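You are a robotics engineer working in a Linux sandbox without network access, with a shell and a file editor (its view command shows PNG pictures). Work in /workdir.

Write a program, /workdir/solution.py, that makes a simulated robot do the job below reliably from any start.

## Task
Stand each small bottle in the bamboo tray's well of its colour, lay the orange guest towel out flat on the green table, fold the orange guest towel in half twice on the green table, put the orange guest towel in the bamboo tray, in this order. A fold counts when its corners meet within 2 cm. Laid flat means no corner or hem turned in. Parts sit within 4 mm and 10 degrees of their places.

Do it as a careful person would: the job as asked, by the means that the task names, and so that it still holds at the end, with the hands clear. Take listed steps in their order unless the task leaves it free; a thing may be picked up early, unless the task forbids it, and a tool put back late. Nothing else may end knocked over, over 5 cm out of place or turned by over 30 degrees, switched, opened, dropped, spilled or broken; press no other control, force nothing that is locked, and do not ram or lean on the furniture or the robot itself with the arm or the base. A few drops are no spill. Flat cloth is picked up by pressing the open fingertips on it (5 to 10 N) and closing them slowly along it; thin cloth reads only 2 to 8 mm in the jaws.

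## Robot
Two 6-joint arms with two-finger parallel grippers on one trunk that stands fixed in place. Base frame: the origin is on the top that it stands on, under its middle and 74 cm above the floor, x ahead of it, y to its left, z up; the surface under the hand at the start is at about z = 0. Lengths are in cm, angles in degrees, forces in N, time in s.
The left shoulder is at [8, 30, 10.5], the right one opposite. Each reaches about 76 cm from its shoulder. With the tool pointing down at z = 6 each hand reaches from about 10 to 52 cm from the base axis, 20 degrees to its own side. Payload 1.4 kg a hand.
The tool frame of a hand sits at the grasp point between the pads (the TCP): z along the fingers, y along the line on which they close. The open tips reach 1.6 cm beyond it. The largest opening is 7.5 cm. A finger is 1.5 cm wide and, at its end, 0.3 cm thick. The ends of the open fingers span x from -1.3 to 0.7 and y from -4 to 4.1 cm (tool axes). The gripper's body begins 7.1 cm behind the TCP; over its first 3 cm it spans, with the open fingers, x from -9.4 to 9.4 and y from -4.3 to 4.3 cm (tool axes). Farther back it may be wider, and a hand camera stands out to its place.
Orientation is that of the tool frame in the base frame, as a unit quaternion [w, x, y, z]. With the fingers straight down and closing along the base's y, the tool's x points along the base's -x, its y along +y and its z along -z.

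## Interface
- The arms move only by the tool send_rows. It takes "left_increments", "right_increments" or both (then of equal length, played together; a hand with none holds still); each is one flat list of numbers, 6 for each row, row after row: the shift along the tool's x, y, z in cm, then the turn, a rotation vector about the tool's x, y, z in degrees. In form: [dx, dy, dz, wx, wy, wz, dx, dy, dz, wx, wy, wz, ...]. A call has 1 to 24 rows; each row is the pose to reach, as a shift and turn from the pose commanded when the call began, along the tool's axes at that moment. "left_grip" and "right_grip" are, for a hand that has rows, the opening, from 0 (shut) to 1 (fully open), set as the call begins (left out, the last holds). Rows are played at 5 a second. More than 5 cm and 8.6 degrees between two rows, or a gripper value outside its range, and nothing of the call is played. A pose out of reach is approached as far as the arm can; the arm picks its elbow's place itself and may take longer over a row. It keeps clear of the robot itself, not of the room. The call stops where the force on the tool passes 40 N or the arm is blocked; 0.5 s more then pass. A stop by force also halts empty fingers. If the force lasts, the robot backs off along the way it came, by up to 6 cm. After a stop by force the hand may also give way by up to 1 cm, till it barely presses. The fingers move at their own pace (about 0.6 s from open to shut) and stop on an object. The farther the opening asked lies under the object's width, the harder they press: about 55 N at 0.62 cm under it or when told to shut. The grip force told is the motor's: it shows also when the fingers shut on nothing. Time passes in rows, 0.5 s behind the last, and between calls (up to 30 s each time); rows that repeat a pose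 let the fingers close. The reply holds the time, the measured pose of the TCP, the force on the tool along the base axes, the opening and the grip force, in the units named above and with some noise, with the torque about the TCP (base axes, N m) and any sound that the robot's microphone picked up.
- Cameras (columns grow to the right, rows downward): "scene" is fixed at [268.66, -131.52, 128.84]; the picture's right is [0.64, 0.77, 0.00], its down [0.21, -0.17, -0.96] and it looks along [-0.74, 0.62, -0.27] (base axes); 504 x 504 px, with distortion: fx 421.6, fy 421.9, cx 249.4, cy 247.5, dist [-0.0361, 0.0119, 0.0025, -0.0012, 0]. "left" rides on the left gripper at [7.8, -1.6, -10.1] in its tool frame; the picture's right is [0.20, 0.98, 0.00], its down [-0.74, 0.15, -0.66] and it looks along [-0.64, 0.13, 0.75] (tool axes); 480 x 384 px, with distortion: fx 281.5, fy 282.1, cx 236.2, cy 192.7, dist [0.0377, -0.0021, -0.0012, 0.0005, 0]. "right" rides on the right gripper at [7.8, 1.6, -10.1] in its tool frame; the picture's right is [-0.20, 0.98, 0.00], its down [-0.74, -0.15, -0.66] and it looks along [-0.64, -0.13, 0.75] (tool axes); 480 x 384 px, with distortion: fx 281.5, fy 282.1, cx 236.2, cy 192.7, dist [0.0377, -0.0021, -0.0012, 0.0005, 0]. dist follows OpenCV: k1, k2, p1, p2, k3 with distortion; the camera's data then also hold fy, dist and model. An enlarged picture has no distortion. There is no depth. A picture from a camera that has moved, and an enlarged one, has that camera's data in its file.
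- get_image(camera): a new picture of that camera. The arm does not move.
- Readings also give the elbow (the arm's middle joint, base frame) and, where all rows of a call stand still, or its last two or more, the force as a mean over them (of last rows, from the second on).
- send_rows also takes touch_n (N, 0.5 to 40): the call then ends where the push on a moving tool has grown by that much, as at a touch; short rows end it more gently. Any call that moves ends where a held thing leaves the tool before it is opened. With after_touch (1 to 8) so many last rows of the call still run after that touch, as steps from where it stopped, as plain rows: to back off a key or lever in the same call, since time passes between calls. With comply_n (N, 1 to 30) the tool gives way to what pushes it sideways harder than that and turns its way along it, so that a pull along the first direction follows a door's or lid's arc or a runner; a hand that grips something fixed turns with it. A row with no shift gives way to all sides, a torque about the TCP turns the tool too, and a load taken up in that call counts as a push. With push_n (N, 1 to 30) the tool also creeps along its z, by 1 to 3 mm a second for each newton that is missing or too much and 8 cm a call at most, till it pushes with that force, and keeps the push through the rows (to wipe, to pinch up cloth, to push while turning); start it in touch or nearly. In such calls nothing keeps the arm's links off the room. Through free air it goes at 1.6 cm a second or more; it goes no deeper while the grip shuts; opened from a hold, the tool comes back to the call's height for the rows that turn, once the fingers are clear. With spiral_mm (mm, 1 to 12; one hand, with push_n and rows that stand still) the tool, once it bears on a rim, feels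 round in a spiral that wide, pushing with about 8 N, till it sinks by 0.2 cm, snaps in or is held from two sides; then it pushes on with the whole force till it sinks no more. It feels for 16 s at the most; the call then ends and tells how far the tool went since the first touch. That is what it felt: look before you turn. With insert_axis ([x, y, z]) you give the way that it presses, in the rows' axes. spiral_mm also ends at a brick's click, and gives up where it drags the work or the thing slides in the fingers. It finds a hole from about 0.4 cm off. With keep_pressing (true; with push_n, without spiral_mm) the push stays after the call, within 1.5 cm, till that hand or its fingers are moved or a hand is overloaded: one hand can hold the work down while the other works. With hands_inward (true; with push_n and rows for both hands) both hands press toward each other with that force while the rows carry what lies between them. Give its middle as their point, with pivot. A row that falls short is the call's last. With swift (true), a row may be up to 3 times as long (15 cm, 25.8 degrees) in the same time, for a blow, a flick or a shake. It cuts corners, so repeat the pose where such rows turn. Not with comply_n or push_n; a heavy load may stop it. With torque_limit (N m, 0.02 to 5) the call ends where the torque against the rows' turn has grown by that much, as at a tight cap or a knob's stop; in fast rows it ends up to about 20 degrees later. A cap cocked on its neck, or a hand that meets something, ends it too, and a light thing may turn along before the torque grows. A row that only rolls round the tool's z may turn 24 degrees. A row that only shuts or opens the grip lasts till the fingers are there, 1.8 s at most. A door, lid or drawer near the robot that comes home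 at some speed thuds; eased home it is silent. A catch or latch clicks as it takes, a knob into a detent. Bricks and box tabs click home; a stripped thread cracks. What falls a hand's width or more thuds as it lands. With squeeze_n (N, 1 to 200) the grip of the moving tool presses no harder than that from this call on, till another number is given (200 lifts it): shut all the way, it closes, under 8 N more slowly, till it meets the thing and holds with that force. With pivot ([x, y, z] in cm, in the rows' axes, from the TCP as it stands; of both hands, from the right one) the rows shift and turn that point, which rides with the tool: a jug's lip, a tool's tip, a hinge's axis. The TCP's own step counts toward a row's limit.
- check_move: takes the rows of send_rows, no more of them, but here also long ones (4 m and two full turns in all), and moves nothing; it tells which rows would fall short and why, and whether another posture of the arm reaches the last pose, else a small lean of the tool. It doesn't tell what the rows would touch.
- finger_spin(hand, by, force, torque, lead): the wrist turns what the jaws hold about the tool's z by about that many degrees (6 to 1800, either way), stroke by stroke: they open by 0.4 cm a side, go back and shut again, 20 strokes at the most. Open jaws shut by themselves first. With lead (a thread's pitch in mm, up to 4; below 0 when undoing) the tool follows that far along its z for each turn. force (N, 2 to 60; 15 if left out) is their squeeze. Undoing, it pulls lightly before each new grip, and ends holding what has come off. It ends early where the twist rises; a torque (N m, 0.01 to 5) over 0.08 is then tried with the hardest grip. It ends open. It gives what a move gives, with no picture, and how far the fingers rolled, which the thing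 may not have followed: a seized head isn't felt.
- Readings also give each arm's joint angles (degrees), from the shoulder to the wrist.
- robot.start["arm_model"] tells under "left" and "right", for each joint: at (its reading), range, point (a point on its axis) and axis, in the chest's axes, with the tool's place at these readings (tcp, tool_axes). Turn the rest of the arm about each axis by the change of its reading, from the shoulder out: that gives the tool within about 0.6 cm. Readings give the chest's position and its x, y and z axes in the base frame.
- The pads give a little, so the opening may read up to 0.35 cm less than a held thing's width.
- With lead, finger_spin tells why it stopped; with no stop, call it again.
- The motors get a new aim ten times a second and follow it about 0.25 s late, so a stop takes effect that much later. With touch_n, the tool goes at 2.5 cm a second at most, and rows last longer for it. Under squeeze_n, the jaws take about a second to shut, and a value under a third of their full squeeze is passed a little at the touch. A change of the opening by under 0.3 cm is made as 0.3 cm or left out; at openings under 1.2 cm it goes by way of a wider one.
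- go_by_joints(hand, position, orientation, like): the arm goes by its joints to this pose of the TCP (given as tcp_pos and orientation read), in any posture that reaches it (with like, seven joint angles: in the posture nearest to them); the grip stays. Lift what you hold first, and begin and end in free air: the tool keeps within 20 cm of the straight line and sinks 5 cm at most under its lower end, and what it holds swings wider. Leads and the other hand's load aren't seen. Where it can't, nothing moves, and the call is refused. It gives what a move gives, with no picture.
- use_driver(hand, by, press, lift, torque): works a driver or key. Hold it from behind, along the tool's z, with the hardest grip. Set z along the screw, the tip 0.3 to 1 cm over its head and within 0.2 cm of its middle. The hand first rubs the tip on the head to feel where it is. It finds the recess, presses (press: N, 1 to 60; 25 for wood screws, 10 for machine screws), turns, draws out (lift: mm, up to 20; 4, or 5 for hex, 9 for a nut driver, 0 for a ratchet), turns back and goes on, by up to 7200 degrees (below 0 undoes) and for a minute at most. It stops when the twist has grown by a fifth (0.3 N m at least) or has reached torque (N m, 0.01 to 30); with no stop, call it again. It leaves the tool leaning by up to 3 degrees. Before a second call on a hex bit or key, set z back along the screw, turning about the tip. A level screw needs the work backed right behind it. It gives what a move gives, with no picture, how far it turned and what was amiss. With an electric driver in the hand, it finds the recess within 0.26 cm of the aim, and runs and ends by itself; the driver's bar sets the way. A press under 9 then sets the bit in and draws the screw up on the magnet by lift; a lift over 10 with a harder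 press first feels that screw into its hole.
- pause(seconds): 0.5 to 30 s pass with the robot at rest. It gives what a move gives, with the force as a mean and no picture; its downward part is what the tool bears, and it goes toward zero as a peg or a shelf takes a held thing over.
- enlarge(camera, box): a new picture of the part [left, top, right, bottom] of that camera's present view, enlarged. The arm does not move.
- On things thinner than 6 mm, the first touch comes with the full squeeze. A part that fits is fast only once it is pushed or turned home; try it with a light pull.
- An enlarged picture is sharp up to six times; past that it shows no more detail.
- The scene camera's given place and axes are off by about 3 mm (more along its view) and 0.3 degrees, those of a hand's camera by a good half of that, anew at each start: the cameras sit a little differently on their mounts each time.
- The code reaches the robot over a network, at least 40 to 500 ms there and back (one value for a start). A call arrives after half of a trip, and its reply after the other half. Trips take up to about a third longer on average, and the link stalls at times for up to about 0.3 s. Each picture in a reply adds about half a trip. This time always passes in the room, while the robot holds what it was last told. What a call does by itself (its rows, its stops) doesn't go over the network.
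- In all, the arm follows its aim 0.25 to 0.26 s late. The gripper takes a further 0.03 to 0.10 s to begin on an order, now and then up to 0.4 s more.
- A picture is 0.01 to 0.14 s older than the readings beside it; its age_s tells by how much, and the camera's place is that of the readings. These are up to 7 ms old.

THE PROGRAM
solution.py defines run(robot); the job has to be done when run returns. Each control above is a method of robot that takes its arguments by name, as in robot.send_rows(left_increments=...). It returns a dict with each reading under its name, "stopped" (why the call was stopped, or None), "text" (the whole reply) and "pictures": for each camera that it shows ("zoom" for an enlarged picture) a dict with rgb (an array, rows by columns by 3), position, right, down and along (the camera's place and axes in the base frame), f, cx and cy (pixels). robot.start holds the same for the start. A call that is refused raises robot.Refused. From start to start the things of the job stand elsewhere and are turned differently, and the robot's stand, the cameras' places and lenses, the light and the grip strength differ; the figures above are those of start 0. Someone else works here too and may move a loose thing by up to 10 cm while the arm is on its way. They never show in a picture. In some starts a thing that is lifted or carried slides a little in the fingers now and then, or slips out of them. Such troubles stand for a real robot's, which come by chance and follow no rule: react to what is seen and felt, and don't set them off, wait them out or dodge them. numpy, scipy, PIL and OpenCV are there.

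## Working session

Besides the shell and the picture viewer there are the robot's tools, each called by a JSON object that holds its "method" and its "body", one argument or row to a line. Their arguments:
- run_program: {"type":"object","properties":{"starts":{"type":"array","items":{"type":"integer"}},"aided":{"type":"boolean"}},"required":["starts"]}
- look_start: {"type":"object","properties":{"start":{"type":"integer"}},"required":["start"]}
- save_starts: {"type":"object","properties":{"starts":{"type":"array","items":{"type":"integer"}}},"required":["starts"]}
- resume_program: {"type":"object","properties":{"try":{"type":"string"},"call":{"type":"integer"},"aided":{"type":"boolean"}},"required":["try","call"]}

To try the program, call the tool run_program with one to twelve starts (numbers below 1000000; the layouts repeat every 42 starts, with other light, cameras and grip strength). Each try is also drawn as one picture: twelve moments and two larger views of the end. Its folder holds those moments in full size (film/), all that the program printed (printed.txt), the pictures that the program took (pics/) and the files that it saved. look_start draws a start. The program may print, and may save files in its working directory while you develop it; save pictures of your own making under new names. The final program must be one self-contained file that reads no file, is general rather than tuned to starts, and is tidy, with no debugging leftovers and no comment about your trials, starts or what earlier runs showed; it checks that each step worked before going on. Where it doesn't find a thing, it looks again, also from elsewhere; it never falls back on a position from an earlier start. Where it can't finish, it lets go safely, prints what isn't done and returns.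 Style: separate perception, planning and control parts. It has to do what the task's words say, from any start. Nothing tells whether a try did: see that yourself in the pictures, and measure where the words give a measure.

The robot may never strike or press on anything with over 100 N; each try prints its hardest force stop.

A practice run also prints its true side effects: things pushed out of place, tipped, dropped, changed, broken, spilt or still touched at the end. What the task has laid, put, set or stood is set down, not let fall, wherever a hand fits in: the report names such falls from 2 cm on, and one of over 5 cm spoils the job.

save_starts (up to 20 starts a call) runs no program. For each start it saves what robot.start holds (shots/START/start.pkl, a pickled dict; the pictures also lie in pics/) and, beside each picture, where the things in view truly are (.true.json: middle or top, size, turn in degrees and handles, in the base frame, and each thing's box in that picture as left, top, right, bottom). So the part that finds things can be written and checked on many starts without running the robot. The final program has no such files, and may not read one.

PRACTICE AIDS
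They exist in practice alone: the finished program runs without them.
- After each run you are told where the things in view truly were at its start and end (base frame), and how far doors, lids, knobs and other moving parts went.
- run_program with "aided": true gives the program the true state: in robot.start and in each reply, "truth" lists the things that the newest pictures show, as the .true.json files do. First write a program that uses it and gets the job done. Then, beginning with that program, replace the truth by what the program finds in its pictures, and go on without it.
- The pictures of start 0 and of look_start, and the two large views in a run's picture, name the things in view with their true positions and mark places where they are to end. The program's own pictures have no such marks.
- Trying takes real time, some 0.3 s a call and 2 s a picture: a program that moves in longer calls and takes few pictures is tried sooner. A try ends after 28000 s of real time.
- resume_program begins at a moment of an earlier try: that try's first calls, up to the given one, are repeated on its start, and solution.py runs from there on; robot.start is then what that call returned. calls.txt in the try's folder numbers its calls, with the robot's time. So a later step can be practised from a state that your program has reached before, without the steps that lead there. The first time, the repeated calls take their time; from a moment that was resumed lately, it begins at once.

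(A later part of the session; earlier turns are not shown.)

```bash
cd /workdir && cat src/30_planning.py src/32_plan_bottles.py src/40_control.py src/45_skills.py
```

```text
# ======================================================================================
# Planning: where to look from and how to get there
# ======================================================================================

TRAVEL_FLOOR, TRAVEL_GAP, HOVER = 9.0, 2.0, 13.0
PARKED = np.array([0.0, -5.0, 95.0, 80.0, 0.0, 0.0])
LOADED_SHOULDER = -25.0
JOINT_COST = np.array([1.5, 1.5, 1.2, 1.0, 1.0, 0.7])


def nearest_hand(place):
    return "left" if place[1] > 0 else "right"


def parked(hand):
    return PARKED + [25 * SIDE[hand], 0, 0, 0, 0, 0]


def joint_distance(first, second):
    return norm((first - second) * JOINT_COST)


def plan_travel(start, goal, clearance, random):
    """A joint path that keeps clear; near its ends the gap may be as small as it is there."""
    ends = np.array([start, goal])
    end_gaps = clearance(ends)

    def is_clear(joints):
        needed = np.minimum((end_gaps - 0.3 + 0.03 * joint_distance(joints[:, None], ends)).min(axis=1), TRAVEL_GAP)
        return clearance(joints) >= needed

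    share = random.uniform(size=(400, 2, 1))
    nodes = start + share[:, 0] * (goal - start)
    nodes[:, 1:4] += share[:, 1] * (PARKED - nodes)[:, 1:4]
    nodes = np.clip(nodes + random.normal(size=(400, 6)) * np.linspace(2, 40, 400)[:, None], JOINT_LOW + 3, JOINT_HIGH - 3)
    nodes = np.vstack([ends, nodes[is_clear(nodes)][::2]])
    costs = joint_distance(nodes[:, None], nodes) + 5
    for _ in range(1500):
        previous = dijkstra(costs, indices=1, return_predecessors=True)[1]
        if previous[0] < 0:
            break
        route = [0]
        while route[-1] != 1:
            route.append(previous[route[-1]])
        legs = [np.linspace(nodes[a], nodes[b], 3 + int(costs[a, b] / 4)) for a, b in zip(route, route[1:])]
        blocked = [(a, b) for a, b, leg in zip(route, route[1:], legs) if not is_clear(leg).all()]
        if not blocked:
            return np.vstack(legs)
        for a, b in blocked:
            costs[a, b] = costs[b, a] = np.inf
    raise Setback("no clear way for the arm")


def view_candidates(arm, targets, distances, steepness, clearance, random, count=30000):
    """Postures that aim the camera at the targets from above, at least `steepness` degrees steep."""
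    targets = np.atleast_2d(targets)
    low, high = random.uniform(size=(2, count, 1)) ** 2 * 0.5
    aims = targets.mean(axis=0) + (low + high) * (targets[random.integers(len(targets), size=count)] - targets.mean(axis=0))
    slants = np.degrees(np.arccos(random.uniform(np.sin(np.radians(steepness)), 1, count)))
    sight = turn(2, random.uniform(0, 360, count)) @ turn(1, 180 - slants) @ turn(2, random.uniform(0, 360, count))
    places = aims - sight[..., 2] * random.uniform(*distances, (count, 1))
    cameras = sight @ turn(1, random.uniform(-25, 25, count)) @ turn(0, random.uniform(-26, 12, count))
    axes = cameras @ arm.camera_axes.T
    joints = arm.solve(places - axes @ arm.camera_place, axes)
    joints = joints[(arm.joint_margin(joints) > 5) & (joints[:, 1] > LOADED_SHOULDER)][:2500]
    return joints[clearance(joints) > TRAVEL_GAP][:900]


def visibility(camera, joints, targets, opening=FULL_OPENING, hiding=None):
    """For each posture and target: is it inside the picture, with no finger or sphere before it?"""
    arm = camera.arm
    places, axes = arm.camera(joints)
    pixels = camera.project((places[:, None], axes), targets)
    shown = ((pixels > 14) & (pixels < [PICTURE_SIZE[0] - 14, 285])).all(axis=-1)
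    spheres = arm.spheres(joints, opening)[2][:, :10]
    if hiding is not None:
        spheres = np.concatenate([spheres, np.broadcast_to(hiding, (len(joints),) + hiding.shape)], axis=1)
    rays, centres = targets - places[:, None], spheres[..., :3] - places[:, None]
    along = unit(rays) @ np.swapaxes(centres, 1, 2)
    hidden = (norm(centres)[:, None] ** 2 - along ** 2 < (spheres[:, None, :, 3] + 0.25) ** 2) & (along > 0)
    return shown & ~(hidden & (along < norm(rays)[..., None])).any(axis=-1)


def sharpness(arm, joints, targets):
    """For each posture and target, how finely the table shows there; 1 is straight down from 30 cm."""
    rays = arm.camera(joints)[0][:, None] - targets
    return 30 * rays[..., 2] / norm(rays) ** 2


def diverse(joints, count, start):
    """Postures that differ from each other as much as possible, in a short order."""
    chosen = [int(joint_distance(joints, start).argmin())]
    while len(chosen) < min(count, len(joints)):
        chosen.append(int(norm((joints[:, None] - joints[chosen]) / joints.std(axis=0)).min(axis=1).argmax()))
    tour = [chosen.pop(0)]
    while chosen:
        tour.append(chosen.pop(int(joint_distance(joints[chosen], joints[tour[-1]]).argmin())))
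    return joints[tour]


BOTTLE_OPENING, GRIP_HEIGHT, EASY_REACH = 4.8, 5.7, 46.0


def bottle_spheres(held):
    return [[*held.point(height), BOTTLE_RADIUS] for height in (1.4, 3.4, 5.4)]


def bottle_in_hand(bottle, place, axes):
    """The bottle in the tool frame, once the jaws have centred it between them."""
    axis = unit(bottle.axis @ axes * [1, 0, 1])
    return Bottle((bottle.point(GRIP_HEIGHT) - place) @ axes * [1, 0, 1] - GRIP_HEIGHT * axis, axis)


def upright_poses(held, foot, yaws):
    """The tool poses, one for each yaw, in which the held bottle stands on this point."""
    axes = tool_axes(yaws, -np.degrees(np.arctan2(held.axis[0], -held.axis[2])))
    return foot - axes @ held.foot, axes


def rated_postures(arm, places, axes, clearance):
    """The joints for several tool poses, and the cost of each: infinite if out of reach or not clear of things."""
    joints = arm.solve(places, axes)
    hover = arm.reach(at_height(places, HOVER), axes)
    margins = np.minimum(arm.joint_margin(joints), arm.joint_margin(arm.solve(places + UP, axes)))
    gaps = np.minimum(clearance(joints), clearance(hover))
    costs = np.abs(joints[:, 5]) / 20 + 30 * np.maximum(1.5 - gaps, 0) + np.maximum(10 - margins, 0) / 2
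    costs += np.maximum(LOADED_SHOULDER - hover[:, 1], 0)
    costs[(margins < 2) | (gaps < 0.1) | (arm.joint_margin(hover) < 1.5)] = np.inf
    return joints, costs


def best_posture(arm, places, axes, clearance, extra_costs):
    joints, costs = rated_postures(arm, places, axes, clearance)
    if costs.min() == np.inf:
        raise Setback(f"the {arm.hand} hand can't get there")
    return joints[(costs + extra_costs).argmin()]


def plan_bottle_grip(arm, bottle, clearance):
    """The posture to grip a bottle in; at one that lies, the fingers lean toward its foot if they can."""
    if bottle.stands:
        yaws, leans = np.mgrid[-180:180:10, 0:40:5].reshape(2, -1)
        costs = leans / 2
    else:
        backward, leans = np.meshgrid([1, -1], np.arange(-20, 39, 2))
        backward, leans = backward.ravel(), leans.ravel()
        yaws, costs = heading(bottle.axis) + 90 * (1 + backward), 40.0 - backward * leans
    return best_posture(arm, np.tile(bottle.point(GRIP_HEIGHT), (len(yaws), 1)), tool_axes(yaws, leans), clearance, costs)


def plan_lying(arm, held, place, clearance):
    """The posture that lays a held bottle down with its foot away from the arm, where it is easy to stand up."""
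    lean = np.degrees(np.arctan2(held.axis[2], held.axis[0]))
    lean, flipped = wrap(2 * lean) / 2, held.axis[0] < 0
    yaws = np.arange(-180, 180, 5)
    costs = np.abs(wrap(yaws + 180 * flipped - heading(place - arm.base)))
    return best_posture(arm, np.tile(place, (len(yaws), 1)), tool_axes(yaws, -lean), clearance, costs / 2)


def plan_standing(arm, held, foot, clearance):
    yaws = np.arange(-180, 180, 5)
    return best_posture(arm, *upright_poses(held, foot, yaws), clearance, np.zeros(len(yaws)))


def plan_bare_spot(arms, table, blocks, near):
    """A bare place that these arms reach with upright fingers."""
    spots = MAP_CELLS[::2, ::2].reshape(-1, 3)
    room = np.min([table.room(spots)] + [block.side_distance(spots) for block in blocks], axis=0)
    reaches = np.array([norm((spots - arm.base)[:, :2]) for arm in arms])
    costs = (4 * np.maximum(7 - room, 0) + np.maximum(reaches - 36, 0).sum(axis=0) + 3 * np.maximum(22 - reaches, 0).sum(axis=0)
             + 3 * np.maximum(21 - norm(spots), 0) + norm(spots - near) / 20)
    return spots[costs.argmin()]


def cheapest_way(cells, costs, start, goal, count=120):
    """A smooth line of evenly spaced points through a grid of costs."""
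    index = np.arange(costs.size).reshape(costs.shape)[2:-2, 2:-2].ravel()
    steps = [(i, j) for i in range(-2, 3) for j in range(-2, 3) if np.gcd(i, j) == 1]
    targets = np.array([index + i * costs.shape[1] + j for i, j in steps])
    weights = norm(np.array(steps))[:, None] * (costs.ravel()[index] + costs.ravel()[targets])
    graph = csr_matrix((weights.ravel(), (np.tile(index, len(steps)), targets.ravel())), (costs.size, costs.size))
    points = cells.reshape(-1, 3)[:, :2]
    route, last = [norm(points - start[:2]).argmin()], norm(points - goal[:2]).argmin()
    previous = dijkstra(graph, indices=last, return_predecessors=True)[1]
    while previous[route[-1]] >= 0:
        route.append(previous[route[-1]])
    way = np.vstack([start[:2], points[route[1:-1]], goal[:2]])
    for _ in range(4):
        way[1:-1] = (way[:-2] + 2 * way[1:-1] + way[2:]) / 4
    return evenly_spaced(way, count)


def plan_carry(arm, start, goal, held, blocks, clearance):
    """A joint path that takes a bottle round what stands in its way, and over low things."""
    ends = [arm.pose(joints) for joints in (start, goal)]
    feet = np.array([place + axes @ held.foot for place, axes in ends])
    cells = MAP_CELLS[::2, ::2]
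    reaches = norm((cells - arm.base)[..., :2])
    costs = 1 + 3 * (np.maximum(18 - reaches, 0) + np.maximum(reaches - 46, 0) + np.maximum(18 - norm(cells), 0))
    for block in blocks:
        costs += (4 + block.height ** 2 / 4) * np.clip((5 - block.side_distance(cells)) / 3, 0, 1) ** 2
    way = cheapest_way(cells, costs, *feet)
    needed = np.max([np.where(block.side_distance(way) < BOTTLE_RADIUS + 0.9, block.height + 0.8, 0) for block in blocks], axis=0)
    heights = (needed + 1.6 - 0.8 * np.maximum(norm(way[:, None] - way) - 1.5, 0)).max(axis=1)
    bearings, share = heading(way - arm.base[:2]), np.linspace(0, 1, len(way))
    first, last = turn(2, -bearings[0]) @ ends[0][1], turn(2, -bearings[-1]) @ ends[1][1]
    rolls = turn(2, (goal[5] - start[5]) * share)
    axes = turn(2, bearings) @ rolls @ first @ from_rotvec(share[:, None] * to_rotvec((rolls[-1] @ first).T @ last))
    axes = np.concatenate([np.repeat(axes[:1], 8, axis=0), axes])
    for extra in (0, 1.5, 3, 5, 7):
        line = np.vstack([np.linspace(feet[0], [*way[0], heights[0] + extra], 8), at_height(way, heights + extra)])
        path = arm.reach(line - axes @ held.foot, axes)
        if arm.joint_margin(path).min() > 1 and clearance(path).min() > min(1.0, clearance(path[[0, -1]]).min() - 0.3):
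            return path
    raise Setback("no clear way for the bottle")

# ======================================================================================
# Control: paths played as rows, touching, gripping
# ======================================================================================

ROW_TURN, ROWS_PER_CALL = 7.2, 24
FAST, SLOW = 4.0, 1.5


class Motion:
    """Drives the arms in true poses, through their calibrated models."""

    def __init__(self, robot):
        self.robot = robot
        self.readings = robot.start
        self.arms = {hand: Arm(hand, robot.start) for hand in HANDS}

    def joints(self, hand):
        return self.arms[hand].read_joints(*tool_reading(self.readings, hand))

    def pose(self, hand):
        return self.arms[hand].pose(self.joints(hand))

    def width(self, hand):
        return self.readings[hand + "_width"]

    def force(self, hand):
        return np.array(self.readings.get(hand + "_mean force") or self.readings[hand + "_wrist_force"])

    def play(self, rows, grips=None, **options):
        """Plays up to 24 rows of joints a hand, from where the hands are; False if it was stopped."""
        for hand, joints in rows.items():
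            origin, frame = tool_reading(self.readings, hand)
            places, axes = self.arms[hand].read_pose(joints)
            steps = np.hstack([(places - origin) @ frame, to_rotvec(frame.T @ axes)])
            options[hand + "_increments"] = steps.ravel().tolist()
        for hand, opening in (grips or {}).items():
            options[hand + "_grip"] = float(np.clip(opening / FULL_OPENING, 0, 1))
        try:
            self.readings = self.robot.send_rows(**options)
        except self.robot.Refused as refusal:
            raise Setback(f"a move was refused: {refusal}") from None
        return not self.readings["stopped"]

    def follow(self, paths, pace=FAST, grips=None, **options):
        """Follows finely sampled joint paths together, at `pace` cm a row at most."""
        paths = {hand: resampled(path, 6 * len(path)) for hand, path in paths.items()}
        efforts = []
        for hand, path in paths.items():
            places, axes = self.arms[hand].read_pose(path)
            turns = norm(to_rotvec(np.swapaxes(axes[:-1], -1, -2) @ axes[1:]))
            efforts.append(np.maximum(norm(np.diff(places, axis=0)) / pace, turns / ROW_TURN))
        progress = np.concatenate([[0], np.cumsum(np.max(efforts, axis=0) + 1e-9)])
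        reached = 0.0
        while reached < progress[-1]:
            last = self.call_end(paths, progress, reached)
            count = int(np.ceil(last - reached)) + 2
            speeds = np.minimum(np.minimum(np.arange(1, count + 1), np.arange(count, 0, -1)), 3)
            marks = reached + np.cumsum([0, *speeds]) / speeds.sum() * (last - reached)
            rows = {}
            for hand, path in paths.items():
                joints = np.column_stack([np.interp(marks, progress, joint) for joint in path.T])
                rows[hand] = (joints + np.linspace(1, 0, count + 1)[:, None] ** 2 * (self.joints(hand) - joints[0]))[1:]
            if not self.play(rows, grips, **options):
                return False
            if any(norm(self.pose(hand)[0] - self.arms[hand].pose(joints[-1])[0]) > 3.5 for hand, joints in rows.items()):
                got = marks[1 + sum(joint_distance(joints, self.joints(hand)) for hand, joints in rows.items()).argmin()]
                if not reached + 1 < got < last:
                    return False
                last = got
            reached = last
        return True

    def call_end(self, paths, progress, reached):
        """How far along the paths one call may go. The robot keeps each arm clear of where the other stood as it began."""
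        end, then = progress[-1], np.searchsorted(progress, reached)
        if len(paths) == 2:
            first, second = (self.arms[hand].all_spheres(path[then:], self.width(hand)) for hand, path in paths.items())
            gaps = np.minimum(sphere_gap(first, second[0]), sphere_gap(first[0], second))
            tight = (gaps < np.minimum(1.5, sphere_gap(first, second) - 0.7)) & (progress[then:] > reached + 0.5)
            end = min(progress[then:][tight], default=end)
        calls = 1 + int((end - reached) / (ROWS_PER_CALL - 2))
        return end if calls == 1 else reached + (end - reached) / calls

    def line(self, hand, waypoints):
        """The joint path straight through (place, axes) waypoints; axes of None are kept."""
        place, axes = self.pose(hand)
        share = np.linspace(0, 1, 25)[1:, None]
        places, frames = [place[None]], [axes[None]]
        for goal, goal_axes in waypoints:
            goal_axes = axes if goal_axes is None else goal_axes
            places.append(place + share * (goal - place))
            frames.append(axes @ from_rotvec(share * to_rotvec(axes.T @ goal_axes)))
            place, axes = goal, goal_axes
        return self.arms[hand].reach(np.concatenate(places), np.concatenate(frames))

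    def glide(self, waypoints, pace=FAST, grips=None, **options):
        return self.follow({hand: self.line(hand, way) for hand, way in waypoints.items()}, pace, grips, **options)

    def shift(self, shifts, pace=SLOW, grips=None, **options):
        return self.glide({hand: [(self.pose(hand)[0] + by, None)] for hand, by in shifts.items()},
                          pace, grips, **options)

    def hold_still(self, hands, rows=3, grips=None, **options):
        return self.play({hand: np.tile(self.joints(hand), (rows, 1)) for hand in hands}, grips, **options)

    def set_jaws(self, grips, rows=3, **options):
        return self.hold_still(grips, rows, grips, **options)

    def settle(self, hand, place, axes, within=0.07):
        """Creeps up on a pose until the readings agree with it or something resists; gives the miss."""
        for _ in range(4):
            if norm(self.pose(hand)[0] - place) < within or norm(self.force(hand)) > 7:
                break
            self.glide({hand: [(place, axes)]}, SLOW)
        return norm(self.pose(hand)[0] - place)


class Skills(Motion):
    """Moves that need a plan: travelling, looking, reaching down."""

    def __init__(self, robot):
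        super().__init__(robot)
        self.cameras = {hand: Camera(self.arms[hand], robot.start["pictures"][hand]) for hand in HANDS}
        self.random = np.random.default_rng(0)

    def body(self, hand):
        return self.arms[hand].all_spheres(self.joints(hand), self.width(hand))

    def clearance(self, hand, floor=TRAVEL_FLOOR, **more):
        neighbour = self.body(OTHER[hand])
        return lambda joints: self.arms[hand].clearance(joints, neighbour=neighbour, floor=floor, **more)

    def rise(self, hand, height=HOVER):
        place = self.pose(hand)[0]
        if place[2] < height - 1:
            self.glide({hand: [(at_height(place, height), None)]})

    def travel(self, hand, goal, opening=None):
        """Takes an empty hand over everything on the table to a posture."""
        self.rise(hand)
        path = plan_travel(self.joints(hand), goal, self.clearance(hand), self.random)
        moved = self.follow({hand: path}, grips=None if opening is None else {hand: opening})
        if not moved or joint_distance(self.joints(hand), goal) > 15:
            raise Setback(f"the {hand} arm was stopped on its way")

    def park(self, hand):
        """Draws an arm back to its own side."""
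        try:
            self.travel(hand, parked(hand), FULL_OPENING)
        except Setback:
            self.unfold(hand)
            self.travel(hand, parked(hand), FULL_OPENING)

    def withdraw(self):
        """Parks both arms, first the one that is nearer to its own side."""
        for hand in sorted(HANDS, key=lambda hand: -SIDE[hand] * self.pose(hand)[0][1]):
            self.park(hand)

    def unfold(self, hand):
        """Frees an arm that has come too close to the robot: up, and away from its shoulder."""
        arm, joints = self.arms[hand], self.joints(hand)
        tries = joints + self.random.normal(size=(300, 6)) * 12
        tries = tries[(arm.joint_margin(tries) > 2) & (arm.pose(tries)[0][:, 2] > self.pose(hand)[0][2])]
        gaps = self.clearance(hand, 0.0)(np.linspace(joints, tries, 5)[1:]).sum(axis=0)
        if len(tries):
            self.follow({hand: np.linspace(joints, tries[gaps.argmax()], 12)}, SLOW)

    def snap(self, hand):
        return View(self.cameras[hand], self.robot.get_image(camera=hand)["pictures"][hand])

    def view_from(self, hand, joints):
        self.travel(hand, joints, FULL_OPENING)
        self.hold_still([hand], 1)
        return self.snap(hand)

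    def viewpoints(self, hand, targets, distances, steepness):
        """Postures to look from, with what each shows of the targets and how finely."""
        arm = self.arms[hand]
        joints = view_candidates(arm, targets, distances, steepness, self.clearance(hand), self.random)
        shown = visibility(self.cameras[hand], joints, targets, hiding=self.body(OTHER[hand]))
        return joints, shown, sharpness(arm, joints, targets)
```

```bash
cd /workdir && cat src/34_plan_towel.py
```

```text
PINCH_OPENING, PINCH_PUSH, PINCH_OUTSIDE, PINCH_INSET = 3.6, 7.0, 0.7, 1.5
TOWEL_MOVES, LAYER_SLIP, FOLD_REACH = 24, 1.4, 49.0
SHEET_SIZES = {1: (TOWEL_LENGTH, TOWEL_WIDTH), 2: (21.4, 28.2), 3: (21.5, 14.2)}
CLOTH_HOVER, HANGING, WIDEST_SPAN = 11.0, (12.0, 43.0), 32.0


def rim_of(size):
    return evenly_spaced(np.array([[1, 1], [1, -1], [-1, -1], [-1, 1], [1, 1]]) * size / 2, 100)


def plan_site(arms, table):
    """The place for the flat towel, its length pointing away from the robot: bare, and in both hands' reach."""
    centres = np.mgrid[28:44:0.5, -32:32:0.5].reshape(2, -1).T
    rim = rim_of(SHEET_SIZES[1])
    rim = np.vstack([rim, rim[::5] * 0.7, rim[::10] * 0.3])
    found = []
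    for yaw in range(-9, 22, 3):
        frame = Site(np.zeros(2), yaw)
        points = centres[:, None] + frame.point(*rim.T)[:, :2]
        room, inside = table.clutter.side_distance(points).min(axis=1), table.inside(points).min(axis=1)
        costs = 8 * np.maximum(1.2 - room, 0) + 2.5 * np.maximum(0.5 - inside, 0) + 1.5 * np.maximum(3.5 - np.minimum(room, inside), 0)
        costs += max(yaw / 12, -yaw / 6) + np.maximum(np.abs(centres[:, 1] + 3) - 10, 0) ** 2 / 12
        for arm in arms:
            far, near = (centres + frame.point(end * TOWEL_LENGTH / 2, arm.side * TOWEL_WIDTH / 2)[:2] for end in (1, -1))
            costs += np.maximum(norm(far - arm.base[:2]) - 51, 0) ** 2 / 30 + np.maximum(19 - norm(near), 0) ** 2 / 6
            cramped = np.maximum(1.3 - norm((near - arm.base[:2]) / [9.5, 14.5]), 0)
            costs += 10 * cramped + 100 * np.maximum(cramped - 0.2, 0)
        found.append((costs.min(), Site(centres[costs.argmin()], yaw)))
    return min(found, key=lambda entry: entry[0])[1]


def landing(drop, start, end):
    """(Ahead, height) stages that lay a hanging cloth; they begin shallow, or its hem would buckle under."""
    stages = [(start, drop + 1.5), (start - 0.24 * drop, 0.94 * drop)]
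    if start - end < 0.9 * drop:
        return stages + [(end + 2, 0.63 * drop), (end, 1.0)]
    return stages + [(start - 0.41 * drop, 0.83 * drop), (end + 4, 4), (end, 1.0)]


def plan_layings(site, span, whole):
    """Ways to lay the towel, the best first, as (frame, span, stages). A long top edge is turned to run along the site."""
    flap = Pinch(site.centre, UP).flap
    drop = TOWEL_LENGTH - flap
    if whole:
        for shift, spare in ((0, 5.0), (0, 2.0), (1.5, 2.0), (3, 2.0)):
            yield site, span, landing(drop, TOWEL_LENGTH / 2 + shift + spare, flap + shift - TOWEL_LENGTH / 2)
    if span > TOWEL_WIDTH:
        for turned, shift in itertools.product((-90, 90, -65, 65, -40, 40), (1, 5)):
            yield Site(site.point(shift, 0)[:2], site.yaw + turned), span, landing(TOWEL_WIDTH - flap, 14, -10.5)
    for start, end in ((22, -13), (16, -9)):
        yield site, min(span, TOWEL_WIDTH - 1), landing(drop, start, end)


def turning_over(ends, way, length, layers):
    """Waypoints that fold an edge over a cloth of this length, down onto the ends: those before a last look, and after."""
    top = 2 * layers * TOWEL_THICKNESS
    peak = [(length / 2 - 1.5, 0.69 * length)] if layers == 1 else []
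    parts = [*peak, (length / 2 - 0.5, length / 2 - 7), (length / 5, top + 0.22 * length)], [(2.5, top + 3), (0, top + 0.3)]
    return [{hand: [at_height(end - back * way, z) for back, z in part] for hand, end in ends.items()} for part in parts]


@dataclass
class Fold:
    """Pinches, the points of the lower layer that they are to meet, the way there, and how far the cloth is drawn against it."""
    pinches: dict
    goals: dict
    way: np.ndarray
    length: float
    pull: float = 0.0

    def turn(self, hand):
        """How far a hand turns to end as the mirror image of its pinch."""
        return 2 * wrap(heading(self.way) - heading(self.pinches[hand].inward))

    def outward(self, hand):
        return direction(heading(self.pinches[hand].inward) + self.turn(hand))

    def waypoints(self, shifts=None):
        shifts = shifts or dict.fromkeys(HANDS, -self.pull * self.way)
        ends = {hand: self.goals[hand] + shifts[hand] - self.outward(hand) * pinch.flap for hand, pinch in self.pinches.items()}
        over, down = turning_over(ends, self.way, self.length, self.pinches["left"].layers)
        return {hand: with_turns(points, self.turn(hand) * np.arange(1, len(points) + 1) / len(points)) for hand, points in over.items()}, down


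def plan_first_fold(arms, sheet, twists, spare):
    """The near edge onto the far one, which is drawn in to easy reach; a little askew, which the second fold evens out."""
    way, pinches, goals = direction(sheet.yaw), {}, {}
    for hand in HANDS:
        near, far = (sheet.corners[end, SIDE[hand]].tip for end in (-1, 1))
        pinches[hand] = corner_pinch(near, direction(sheet.yaw - 45 * SIDE[hand]), direction(sheet.yaw - twists[hand] * SIDE[hand]))
        offset = pinches[hand].point - near
        goals[hand] = far + offset - 2 * way * (offset @ way) + (0.35 * SIDE[hand] - LAYER_SLIP) * across(way) + 0.3 * way
    pulls = np.arange(2.0, 18.0)
    beyond = np.max([norm(goals[hand] - np.outer(pulls, way) - arms[hand].base[:2]) for hand in HANDS], axis=0) - FOLD_REACH
    return Fold(pinches, goals, way, TOWEL_LENGTH, pulls[np.maximum(beyond, 0).argmin()] + spare)


def plan_second_fold(sheet):
    """The left side of the halved towel onto the right one, so that the closed side will face the tray."""
    along = direction(sheet.yaw)
    places = {edge: {hand: sheet.corners[SIDE[hand], edge].tip - SIDE[hand] * PINCH_INSET * along for hand in HANDS} for edge in (1, -1)}
    return Fold({hand: Pinch(place, -across(along), 2) for hand, place in places[1].items()},
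                {hand: place + 0.4 * across(along) - 0.3 * along for hand, place in places[-1].items()}, -across(along), TOWEL_WIDTH)


def awkwardness(place, table):
    """How badly the halved towel lies for the second fold: the hands hinder each other unless it is turned to the left."""
    ahead, left = place.centre
    wanted = np.interp(left, [-20, 0, 16], [15, 27, 48])
    room = table.room(place.point(*rim_of(SHEET_SIZES[2]).T)).min()
    return max(wanted - place.yaw, place.yaw - wanted - 10, 0) / 5 + max(abs(ahead - 32.5) - 2.5, 0) / 2 + max(2.5 - room, 0)


def plan_turnings(sheet, table):
    """Straight pulls on the left end of the fold that swing the halved towel round, the best first: (cost, pinch, waypoints, place)."""
    pinch = Pinch(sheet.corners[-1, 1].tip - 3 * across(direction(sheet.yaw)), direction(sheet.yaw), 2)
    hitch, options = pinch.point + 2.5 * pinch.inward, []
    arm = norm(hitch - sheet.centre)
    for bearing in range(140, 250, 10):
        step, lead = direction(sheet.yaw + bearing), heading(hitch - sheet.centre)
        way, turned = [], 0.0
        for distance in range(1, 22):
            turned += np.degrees(step @ across(direction(lead + turned)) / trailing_length(sheet.size, arm))
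            way.append([*hitch + distance * step, 3.0, turned])
            place = Site(way[-1][:2] - arm * direction(lead + turned), sheet.yaw + turned)
            options.append((awkwardness(place, table) + distance / 20 + abs(bearing - 180) / 100, pinch, way[::-3][::-1], place))
    return sorted(options, key=lambda option: option[0])


def trailing_length(size, arm):
    """A flat thing towed at this distance from its middle runs as if on an axle that far behind the hitch."""
    return arm + size @ size / 12 / arm


def plan_stowing(sheet, tray):
    """A pinch at the middle of the closed side, and waypoints that tow the folded towel square over the tray's rim."""
    pinch = Pinch((sheet.corners[1, 1].tip + sheet.corners[-1, 1].tip) / 2, -across(direction(sheet.yaw)), 4)
    bed, length = Site(tray.bed, heading(across(tray.along))), trailing_length(sheet.size, 6.0) - 2
    first = pinch.point + pinch.inward * (length + 3)
    last = bed.point(np.clip(bed.local(first)[0] + 25, -length - 10, -length - 4), 0)[:2]
    handle = norm(last - first) / 3
    curve = BPoly(np.array([first, first - handle * pinch.inward, last - handle * direction(bed.yaw), last])[:, None], [0, 1])
    shares = np.linspace(0, 1, 10)
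    leads = unit(curve(shares, 1))
    hitches = np.vstack([at_height(curve(shares) + length * leads, np.minimum(4.5 + 3 * shares, 6)), bed.point(3, 0, 6),
                         bed.point(sheet.size[1] / 2 + 0.7 - pinch.flap, 0, TRAY_TOP + 0.5)])
    return pinch, with_turns(hitches, wrap(np.append(heading(leads), [bed.yaw] * 2) - heading(-pinch.inward)))


def with_turns(points, turns=0.0):
    """Waypoints with a fourth number: how far the hand is to have turned there."""
    points = np.array(points, float)
    return points if points.shape[1] == 4 else at_radius(points, turns)


def pair_cost(first, second):
    """How unlike the two ends of the towel's short edge two corners of the outline are."""
    chord = second.tip - first.tip
    askew = sum(np.degrees(np.arccos(min((corner.edges @ unit(sign * chord)).max(), 1))) for corner, sign in ((first, 1), (second, -1)))
    spare = TOWEL_WIDTH - norm(chord)
    return first.doubt + second.doubt + min(askew / 25, 3) + max(spare, 0) / 4 + np.clip(-2 * (spare + 1.5), 0, 6)


def slanted_axes(yaw, slant):
    """Tool orientation whose camera looks toward yaw, with the fingers tipped by a plane vector of degrees."""
    return from_rotvec(at_height(-across(slant), 0)) @ tool_axes(yaw)


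def yaw_and_slant(axes):
    slant = unit(axes[:2, 2]) * np.degrees(np.arccos(np.clip(-axes[2, 2], -1, 1)))
    return np.array([heading(-(slanted_axes(0, -slant) @ FINGERS_DOWN @ axes)[:, 0]), *slant])


def fingertips(place, axes):
    return place + TIP_REACH * axes[..., 2]


@dataclass
class Pinch:
    """A pinch across an edge of the cloth: one fingertip on the table just outside `point`, the other on the cloth."""
    point: np.ndarray
    inward: np.ndarray
    layers: int = 1

    @property
    def opening(self):
        return PINCH_OPENING + 0.5 * (self.layers - 1)

    @property
    def flap(self):
        """How far beyond the fingertips the edge comes to lie when it is let go."""
        return self.opening - PINCH_OUTSIDE - 0.85

    def pose(self, yaw, lean):
        """The tool's pose; it tips toward the cloth by as much as the cloth is thick."""
        rise = 0.4 * self.layers - 0.2
        tipped = from_rotvec(at_height(-across(self.inward) * np.degrees(rise / self.opening), 0))
        axes = tipped @ tool_axes(yaw, lean)
        middle = self.point + self.inward * (self.opening / 2 - PINCH_OUTSIDE) - 0.3 * direction(yaw)
        return at_height(middle, rise / 2) - TIP_REACH * axes[..., 2], axes


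def corner_pinch(tip, middle, inward):
    """The pinch that closes along `inward` at a corner whose middle runs off along `middle`."""
    return Pinch(tip + PINCH_INSET * np.sqrt(2) * (middle - inward * (middle @ inward)), inward)


def corner_pinches(corner, wanted):
    """The ways to pinch a corner, each with a cost for closing along another direction than the wanted one."""
    middle = unit(corner.edges.sum(axis=0))
    half = np.degrees(np.arccos(middle @ corner.edges[0]))
    for turned in np.linspace(-1, 1, 5) * min(half, 90 - half):
        inward = direction(heading(middle) + turned)
        yield corner_pinch(corner.tip, middle, inward), np.degrees(np.arccos(min(abs(inward @ wanted), 1))) / 4


def hovering(arm, joints):
    place, axes = arm.pose(joints)
    return arm.reach(at_height(place, CLOTH_HOVER), axes)


def plan_pinches(arms, choices, clearances):
    """For each hand, one of its (pinch, cost) choices and a posture for it, clear of the other hand; and the cost."""
    yaws, leans = np.mgrid[-90:91:180, -12:37:4].reshape(2, -1)
    options = {}
    for hand, pinches in choices.items():
        rated = []
        for pinch, extra in pinches:
            joints, costs = rated_postures(arms[hand], *pinch.pose(heading(pinch.inward) + yaws, leans), clearances[hand])
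            rated += zip(costs + extra + np.abs(leans) / 5, itertools.repeat(pinch), joints)
        options[hand] = sorted(rated, key=lambda option: option[0])[:60]
    costs = sum(np.ix_(*([option[0] for option in options[hand]] for hand in options)))
    if len(options) == 2:
        postures = {hand: np.array([option[2] for option in options[hand]]) for hand in options}
        for stage in (postures, {hand: hovering(arms[hand], joints) for hand, joints in postures.items()}):
            first, second = (arms[hand].all_spheres(joints, PINCH_OPENING)[:, 7:] for hand, joints in stage.items())
            gaps = sphere_gap(first[:, None], second) - 1.0
            costs = np.where(gaps < 0.1, np.inf, costs + 5 * np.maximum(2 - gaps, 0))
    if costs.min() == np.inf:
        return None, np.inf
    best = np.unravel_index(costs.argmin(), costs.shape)
    return {hand: options[hand][index][1:] for hand, index in zip(options, best)}, costs.min()


def plan_carrying(arms, starts, tips, yaws, gaps):
    """Joint paths that take the fingertips of one or both hands through points (step, hand, xyz).

    The hands stay as upright, and as near their yaws (step, hand), as their joints and the gaps allow.
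    Each hand's yaw and slant are sought as seen from its shoulder, where they change least.
    """
    bearings = heading(tips - [arm.base for arm in arms])
    first = np.array([yaw_and_slant(turn(2, -bearing) @ arm.pose(joints)[1]) for arm, joints, bearing in zip(arms, starts, bearings[0])])
    firmness = np.interp(tips[..., 2:], [4, 16], [1 / 8, 1 / 30])
    steps = norm(np.diff(tips, axis=0)).max(axis=1) + 0.3
    smoothing = np.kron(np.diff(np.eye(len(tips)), axis=0) / (3 * np.sqrt(steps))[:, None], np.eye(first.size))

    def postures(angles):
        axes = turn(2, bearings) @ slanted_axes(angles[..., 0], angles[..., 1:])
        places = tips - TIP_REACH * axes[..., 2]
        return np.stack([arm.solve(places[..., i, :], axes[..., i, :, :]) for i, arm in enumerate(arms)], -2)

    def strains(angles):
        joints = postures(angles)
        awry = np.concatenate([wrap(angles[..., :1] + (bearings - yaws)[..., None]), angles[..., 1:]], -1) * firmness
        beyond = np.maximum(7 - np.minimum(joints - JOINT_LOW, JOINT_HIGH - joints), 0)
        close = 4 * np.maximum(1.5 - gaps(joints), 0)[..., None]
        return np.concatenate([awry, beyond, close], -1).reshape(angles.shape[:-2] + (-1,))

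    def unpacked(values):
        return np.concatenate([first.ravel(), values]).reshape(tips.shape)

    def misfits(values):
        return np.concatenate([strains(unpacked(values)).ravel(), smoothing @ unpacked(values).ravel()])

    def slopes(values):
        nudges = 0.2 * np.eye(first.size).reshape(-1, 1, *first.shape)
        changes = (strains(unpacked(values) + nudges) - strains(unpacked(values) - nudges)) / 0.4
        return np.vstack([block_diag(*changes.transpose(1, 2, 0)), smoothing])[:, first.size:]

    guesses = np.tile(first * [1, 0, 0], (40, len(tips), 1, 1))
    guesses[..., 1] = 3.0 * np.arange(40)[:, None, None]
    upright = np.minimum(Arm.joint_margin(postures(guesses)), 5).argmax(axis=0)
    guess = np.take_along_axis(guesses, upright[None, ..., None], 0)[0]
    best = least_squares(misfits, guess[1:].ravel(), slopes, ftol=1e-3, max_nfev=60)
    return postures(unpacked(best.x))
```

```bash
cd /workdir && cat src/60_towel.py src/70_main.py
```

```text
class ClothSkills:
    """Looking at the towel, pinching it, carrying it and letting it go."""

    def __init__(self, skills, scene):
        self.skills, self.scene = skills, scene
        self.outline = None
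        self.held, self.twists = {}, {}

    def clearance(self, hand, neighbour=None):
        arm, blocks = self.skills.arms[hand], self.scene.blocks()
        return lambda joints: arm.clearance(joints, blocks, neighbour, PINCH_OPENING, floor=-1.5)

    def holds(self, hand):
        return 0.12 < self.skills.width(hand) < 3.0

    def tips(self, hand):
        return fingertips(*self.skills.pose(hand))

    def span(self):
        return norm(self.tips("left") - self.tips("right"))

    def views_of(self, hand, targets, count):
        """Steep views from different places that together show the points, each if they can twice."""
        skills = self.skills
        joints, shown, fineness = skills.viewpoints(hand, at_height(targets, 0), (30, 52), 60)
        places = skills.arms[hand].camera(joints)[0]
        worth = shown * np.sqrt(np.maximum(fineness, 0)) * unit(places[:, None] - at_height(targets, 0))[..., 2] ** 2
        views, seen, apart = [], np.zeros(len(targets)), np.ones(len(joints))
        while len(views) < count and shown.any():
            best = (worth @ 0.1 ** seen * apart / np.sum(0.1 ** seen) - joint_distance(joints, skills.joints(hand)) / 2000).argmax()
            views.append(skills.view_from(hand, joints[best]))
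            seen, apart = seen + shown[best], np.minimum(apart, 0.3 + norm(places - places[best]) / 25)
        return views

    def look(self, targets, layers=1):
        """Takes the towel's outline round some points, with more views of any stretch of it that was hidden."""
        hand, views = nearest_hand(targets.mean(axis=0)), []
        self.skills.park(OTHER[hand])
        for count in (2, 1, 1, 1):
            views += self.views_of(hand, targets, count)
            self.outline = Outline(views, self.scene.table, layers)
            if len(self.outline.hidden) < 5:
                break
            targets = (self.outline.hidden[::5, None] + 4 * direction(np.arange(0, 360, 90))).reshape(-1, 2)
        self.skills.park(hand)
        return self.outline

    def shift_seen(self, hand, point, guess=np.zeros(2), reach=2.0):
        """How far the towel's border round a point lies from where it was, if this hand's camera shows it."""
        view = self.skills.snap(hand)
        if view.sample(view.lit, at_height(self.outline.border_near(point) + guess, TOWEL_THICKNESS)).mean() < 0.6:
            return guess
        return self.outline.shift_to(Outline([view], self.scene.table, self.outline.layers), point, guess, reach)

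    def plan(self, choices):
        """The best pinches and postures for some hands, while any other hand is parked."""
        bodies = {hand: None if OTHER[hand] in choices else self.skills.arms[OTHER[hand]].all_spheres(parked(OTHER[hand])) for hand in choices}
        return plan_pinches(self.skills.arms, choices, {hand: self.clearance(hand, bodies[hand]) for hand in choices})

    def approach(self, grips, exact):
        """Brings the open hands above their (pinch, posture) grips; gives the poses that a last look calls for."""
        skills = self.skills
        if grips is None:
            raise Setback("the hands can't get at the towel")
        poses = {hand: skills.arms[hand].pose(joints) for hand, (_, joints) in grips.items()}
        for hand in sorted(poses, key=lambda hand: -norm(poses[hand][0] - skills.arms[hand].base)):
            pinch, joints = grips[hand]
            skills.travel(hand, hovering(skills.arms[hand], joints), pinch.opening)
        for hand, (pinch, _) in grips.items():
            try:
                shift = pinch.inward * (self.shift_seen(hand, pinch.point) @ pinch.inward)
                poses[hand] = poses[hand][0] + at_height(shift, 0), poses[hand][1]
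            except Setback:
                if exact:
                    raise
        return poses

    def take(self, grips, exact=True):
        """Presses the open fingertips down, closes them along the cloth and lifts it a little."""
        skills, poses = self.skills, self.approach(grips, exact)
        if not skills.glide({hand: [(place + 4 * UP, axes), (place + 1.6 * UP, axes)] for hand, (place, axes) in poses.items()}, 2.0):
            raise Setback("something is in the way of the towel")
        skills.glide({hand: [(place + 1.0 * UP, axes)] for hand, (place, axes) in poses.items()}, SLOW)
        down = unit(np.sum([-UP @ axes for _, axes in poses.values()], axis=0))
        skills.hold_still(poses, 8, push_n=PINCH_PUSH, insert_axis=down.tolist())
        self.held = {hand: pinch for hand, (pinch, _) in grips.items()}
        self.shut()
        skills.shift(dict.fromkeys(poses, 2.5 * UP))
        self.twists = self.twists_of(grips)
        if not all(map(self.holds, poses)):
            raise Setback("the pinch did not take the towel")

    def shut(self):
        """On several layers the hand follows the closing jaws, so that the finger on the cloth does not drag the top one."""
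        skills = self.skills
        for hand, pinch in self.held.items():
            openings = np.linspace(pinch.opening, 0.5 * pinch.layers, 4)
            for before, after in zip(openings, openings[1:]) if pinch.layers > 1 else ():
                skills.shift({hand: at_height(pinch.inward * (before - after) / 2, 0)}, grips={hand: after if after > openings[-1] else 0})
        skills.set_jaws(dict.fromkeys(self.held, 0), 4)

    @staticmethod
    def line(tips):
        return heading(tips["left"] - tips["right"]) if len(tips) == 2 else 0.0

    def twists_of(self, grips):
        """Each hand's yaw against the line between the hands."""
        line = self.line({hand: pinch.point for hand, (pinch, _) in grips.items()})
        return {hand: yaw_and_slant(self.skills.arms[hand].pose(joints)[1])[0] - line for hand, (_, joints) in grips.items()}

    def plan_way(self, starts, ways, twists):
        """Joint paths that take the fingertips through waypoints; two hands also turn with the line between them."""
        skills, hands = self.skills, list(ways)
        arms = [skills.arms[hand] for hand in hands]
        keys = np.stack([[[*fingertips(*arm.pose(starts[arm.hand])), 0], *with_turns(ways[arm.hand])] for arm in arms], axis=1)
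        counts = 1 + (norm(np.diff(keys[..., :3], axis=0)).max(axis=1) / 3).astype(int)
        steps = np.concatenate([keys[:1]] + [np.linspace(a, b, count + 1)[1:] for a, b, count in zip(keys, keys[1:], counts)])
        tips = steps[..., :3]
        yaws = np.reshape(self.line(dict(zip(hands, tips.swapaxes(0, 1)))), (-1, 1)) + steps[..., 3] + [twists[hand] for hand in hands]

        def gaps(joints):
            bodies = {hand: arm.all_spheres(joints[..., i, :], PINCH_OPENING) for i, (hand, arm) in enumerate(zip(hands, arms))}
            return np.stack([self.clearance(hand, bodies.get(OTHER[hand], skills.body(OTHER[hand])))(joints[..., i, :])
                             for i, hand in enumerate(hands)], -1)

        paths = plan_carrying(arms, [starts[hand] for hand in hands], tips, yaws, gaps)
        if Arm.joint_margin(paths[1:]).min() < -1 or np.abs(np.diff(paths, axis=0)).max() > 40 or gaps(paths).min() < min(gaps(paths[0]).min() - 0.3, 0):
            raise Setback("there is no clear way for the hands with the towel")
        return dict(zip(hands, paths.swapaxes(0, 1)))

    def carry(self, ways, pace=3.0, checked=True):
        arrived = self.skills.follow(self.plan_way({hand: self.skills.joints(hand) for hand in ways}, ways, self.twists), pace)
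        self.twists = {hand: self.twists[hand] + with_turns(way)[-1, 3] for hand, way in ways.items()}
        if checked and not all(map(self.holds, ways)):
            raise Setback("the towel has slipped from the fingers")
        if not arrived:
            raise Setback("a hand with the towel was stopped on its way")

    def let_go(self, away):
        """Opens the jaws and draws the fingers away from the edge that they held, so that it falls flat."""
        skills, held, self.held = self.skills, self.held, {}
        skills.set_jaws({hand: pinch.opening for hand, pinch in held.items()}, 3)
        places = {hand: skills.pose(hand)[0] + at_height(1.5 * away, 1.0) for hand in held}
        skills.glide({hand: [(place, None), (at_height(place, max(place[2], HOVER)), None)] for hand, place in places.items()}, 2.5)


class TowelWork(ClothSkills):
    """Spreads the towel, folds it and puts it in the tray."""

    def __init__(self, skills, scene):
        super().__init__(skills, scene)
        self.site = self.expected = None
        self.smooth_end, self.missed = 0, []

    def run(self):
        """Takes the step that is due, and after each looks how far the work has got."""
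        steps, stage, stalls = (self.spread, self.halve, self.quarter, self.stow), 0, 0
        persist(self.prepare, 3, self.skills.withdraw)
        for _ in range(TOWEL_MOVES):
            try:
                steps[stage]()
            except Setback as setback:
                print(f"Trying again: {setback}.")
                persist(self.free_hands, 2)
            reached = persist(lambda: self.review(stage), 3, self.search)
            stalls = stalls + 1 if reached == stage else 0
            stage = reached if stalls <= stage else 0
            if stage == len(steps):
                return
        raise Setback("the towel does not come to lie as it should")

    def prepare(self):
        views = self.scene.map_middle()
        self.site = plan_site(self.skills.arms.values(), self.scene.table)
        self.look(Outline(views, self.scene.table).border[::15])

    def search(self):
        """Finds the towel where it was not expected."""
        self.skills.withdraw()
        place, layers = self.expected
        self.expected = Outline(self.scene.scan(), self.scene.table, layers).sheet(place.yaw), layers

    def review(self, stage):
        """The stage reached after a step: the next one, the same one, or else the very first."""
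        place, layers = self.expected
        ahead, left = np.mgrid[-1:1:9j, -1:1:5j].reshape(2, -1) * (place.size[:, None] / 2 + 2)
        self.look(place.point(ahead, left), layers)
        return next((reached for reached in (stage + 1, stage) if reached and self.has_reached(reached)), 0)

    def sheet(self):
        return self.outline.sheet(self.expected[0].yaw)

    def has_reached(self, stage):
        if stage == 4:
            return self.scene.tray.side_distance(self.outline.border).max() < 0.5
        return self.sheet().measures(*SHEET_SIZES[stage], 1.4 if stage == 1 else 2.0) and self.scene.table.clutter.side_distance(self.outline.border).min() > -0.7

    def abreast(self, frame, span, stages):
        """Waypoints for the holding hands side by side, from (ahead, height) in a frame."""
        return {hand: [frame.point(ahead, SIDE[hand] * span / 2, z) for ahead, z in stages] for hand in self.held}

    def plan_pair(self, left, right):
        wanted = across(unit(left.tip - right.tip))
        return self.plan({"left": list(corner_pinches(left, wanted)), "right": list(corner_pinches(right, wanted))})

    def choose_corners(self):
        """Grips at the two corners that are most like the ends of a short edge, by choice where the towel lies smooth."""
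        def cost_of(pair):
            tips = np.array([corner.tip for corner in pair])
            failures = sum(np.sum(norm(tips - point) < 3.5) for point in self.missed)
            return pair_cost(*pair) + self.skills.random.uniform() + 2 * failures - self.smooth_end * self.site.local(tips)[:, 0].mean() / 10

        pairs = [(cost_of(pair), pair) for pair in itertools.combinations(self.outline.corners[:9], 2) if norm(pair[0].tip - pair[1].tip) > 12]
        best, least = None, np.inf
        for cost, pair in sorted(pairs, key=lambda entry: entry[0]):
            if cost > least:
                break
            for left, right in (pair, pair[::-1]):
                if left.tip[1] > right.tip[1] - 10:
                    grips, effort = self.plan_pair(left, right)
                    if cost + effort / 15 < least:
                        best, least = grips, cost + effort / 15
        if best is None:
            raise Setback("the towel shows no two corners that the hands can take")
        return best

    def tension(self):
        self.skills.hold_still(HANDS, 2)
        return (self.skills.force("right") - self.skills.force("left"))[:2] @ across(direction(self.site.yaw))

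    def stretch(self):
        """Hangs the towel up and draws the hands apart till its top edge is taut; gives their span."""
        span = min(self.span(), TOWEL_WIDTH - 7)
        ways = self.abreast(self.site, span, [HANGING])
        middle = np.mean([self.tips(hand) for hand in HANDS], axis=0)
        lifted = {hand: at_height(middle + (self.tips(hand) - middle) * span / self.span(), 15) for hand in HANDS}
        self.carry({hand: [lifted[hand], *ways[hand]] for hand in HANDS})
        slack = self.tension()
        while span < WIDEST_SPAN:
            span += 1.5
            self.carry(self.abreast(self.site, span, [HANGING]), 1.0)
            if self.tension() > slack + 7:
                break
        return self.span() - 1.0

    def lay(self, layings):
        """Lets the hanging towel down in the first of some (frame, span, stages) ways that the arms can go."""
        starts = {hand: self.skills.joints(hand) for hand in self.held}
        for frame, span, stages in layings:
            try:
                self.plan_way(starts, self.abreast(frame, span, stages), self.twists)
            except Setback:
                continue
            self.carry(self.abreast(frame, span, stages[:1]), 1.5)
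            self.skills.hold_still(self.held, 4)
            self.carry(self.abreast(frame, span, stages[1:]), 2.5)
            return self.let_go(-direction(frame.yaw))
        raise Setback("there is no way to lay the towel down")

    def spread(self):
        """Hangs the towel from two corners and lays it down again.

        The edge that hung free comes to lie smooth. So unless the hands seem to hold the ends of a short edge,
        that free edge is laid within their reach, to be taken next.
        """
        self.expected = ideal_sheet(self.site.centre, self.site.yaw, SHEET_SIZES[1]), 1
        grips = self.choose_corners()
        self.missed += [pinch.point for pinch, _ in grips.values()]
        self.take(grips, exact=False)
        end, self.smooth_end, self.missed = self.smooth_end, 0, []
        span = self.stretch()
        whole = end >= 0 and abs(span - (TOWEL_WIDTH - 2 * PINCH_INSET)) < 2.4
        self.lay(plan_layings(self.site, span, whole))
        self.smooth_end = -1 if whole else int(span < TOWEL_WIDTH)

    def free_hands(self):
        """Lowers what is still held onto the site, lets it go and draws both arms back."""
        skills = self.skills
        if any(self.holds(hand) and self.tips(hand)[2] > 5 for hand in self.held):
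            tips = np.mean([self.tips(hand) for hand in self.held], axis=0)
            stages = [(np.clip(self.site.local(tips)[0], -12, 12), min(tips[2], 35)), (-14, 2)]
            try:
                self.carry(self.abreast(self.site, 22, stages), 2.5, checked=False)
            except Setback:
                skills.glide({hand: [(at_height(skills.pose(hand)[0], 5), None)] for hand in self.held}, SLOW, touch_n=20)
        if self.held:
            self.let_go(-direction(self.site.yaw))
        skills.withdraw()

    def rehearse(self, pinches, *legs):
        """Grips for some pinches, or None if the arms can't go on from there through the legs' waypoints."""
        grips = self.plan({hand: [(pinch, 0)] for hand, pinch in pinches.items()})[0]
        if grips is None:
            return None
        starts, twists = {hand: joints for hand, (_, joints) in grips.items()}, self.twists_of(grips)
        try:
            for ways in ({hand: [at_height(pinch.point, 2.5)] for hand, pinch in pinches.items()}, *legs):
                starts = {hand: path[-1] for hand, path in self.plan_way(starts, ways, twists).items()}
                twists = {hand: twists[hand] + with_turns(way)[-1, 3] for hand, way in ways.items()}
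        except Setback:
            return None
        return grips

    def fold(self, fold, grips):
        """Turns the pinched edge over; before it lands, each hand looks where its goal has got to."""
        self.take(grips)
        self.carry(fold.waypoints()[0], 2.0)
        shifts = {hand: self.shift_seen(hand, fold.goals[hand], -fold.pull * fold.way, 6.0 if fold.pull else 2.5) for hand in HANDS}
        if not fold.pull:
            shifts = {hand: fold.way * (shift @ fold.way) for hand, shift in shifts.items()}
        self.carry(fold.waypoints(shifts)[1], 1.5)
        self.let_go(fold.way)

    def tow(self, pinch, way):
        """Pulls the towel along with whichever hand can go the whole way; False if neither can."""
        for hand in HANDS:
            grips = self.rehearse({hand: pinch}, {hand: way})
            if grips is not None:
                self.take(grips)
                self.carry({hand: way}, 1.5)
                self.let_go(-direction(heading(pinch.inward) + way[-1][3]))
                return True
        return False

    def halve(self):
        """The corners are pinched aslant, which keeps the wrists apart and the cameras off the arms."""
        sheet = self.sheet()
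        for spare, twists in itertools.product((0, 4), ((30, 30), (45, 30), (30, 45), (60, 30), (30, 60), (15, 15))):
            fold = plan_first_fold(self.skills.arms, sheet, dict(zip(HANDS, twists)), spare)
            grips = self.rehearse_fold(fold)
            if grips is not None:
                self.expected = ideal_sheet(sheet.point(TOWEL_LENGTH / 4 - fold.pull, 0)[:2], sheet.yaw, SHEET_SIZES[2]), 2
                return self.fold(fold, grips)
        raise Setback("the hands can't fold the towel where it lies")

    def rehearse_fold(self, fold):
        return self.rehearse(fold.pinches, *fold.waypoints())

    def quarter(self):
        """Folds the halved towel again, or first swings it round to where that is easier."""
        sheet, table = self.sheet(), self.scene.table
        fold = plan_second_fold(sheet)
        grips, tried = self.rehearse_fold(fold), []
        for cost, pinch, way, place in plan_turnings(sheet, table):
            if len(tried) > 15 or grips is not None and cost > awkwardness(sheet, table) - 2:
                break
            if all(norm(place.centre - other.centre) + abs(place.yaw - other.yaw) / 4 > 2 for other in tried):
                tried.append(place)
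                self.expected = ideal_sheet(place.centre, place.yaw, SHEET_SIZES[2]), 2
                if self.rehearse_fold(plan_second_fold(self.expected[0])) is not None and self.tow(pinch, way):
                    return
        self.expected = ideal_sheet(sheet.point(0, -sheet.size[1] / 4)[:2], sheet.yaw, SHEET_SIZES[3]), 4
        self.fold(fold, grips)

    def stow(self):
        self.scene.find_tray()
        sheet, tray = self.sheet(), self.scene.tray
        self.expected = ideal_sheet(tray.bed, heading(tray.along), SHEET_SIZES[3]), 4
        if not self.tow(*plan_stowing(sheet, tray)):
            raise Setback("neither hand can take the towel to the tray")


def run(robot):
    skills = Skills(robot)
    scene = Scene(skills)
    bottles, towel = BottleWork(skills, scene), TowelWork(skills, scene)
    steps = [("finding the wells and the bottles", lambda: persist(scene.survey, 3), skills.withdraw),
             ("standing the bottles in their wells", bottles.run, bottles.free_hands),
             ("laying the towel flat, folding it and putting it in the tray", towel.run, towel.free_hands),
             ("the last check of the bottles", bottles.run, bottles.free_hands)]
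    for index, (_, step, let_go) in enumerate(steps):
        try:
            step()
        except Setback as setback:
            with contextlib.suppress(Setback):
                let_go()
            print(f"Giving up: {setback}. Not done: " + "; ".join(name for name, _, _ in steps[index:]) + ".")
            return
    print("Done: the bottles stand in their wells and the folded towel lies in the tray.")
```

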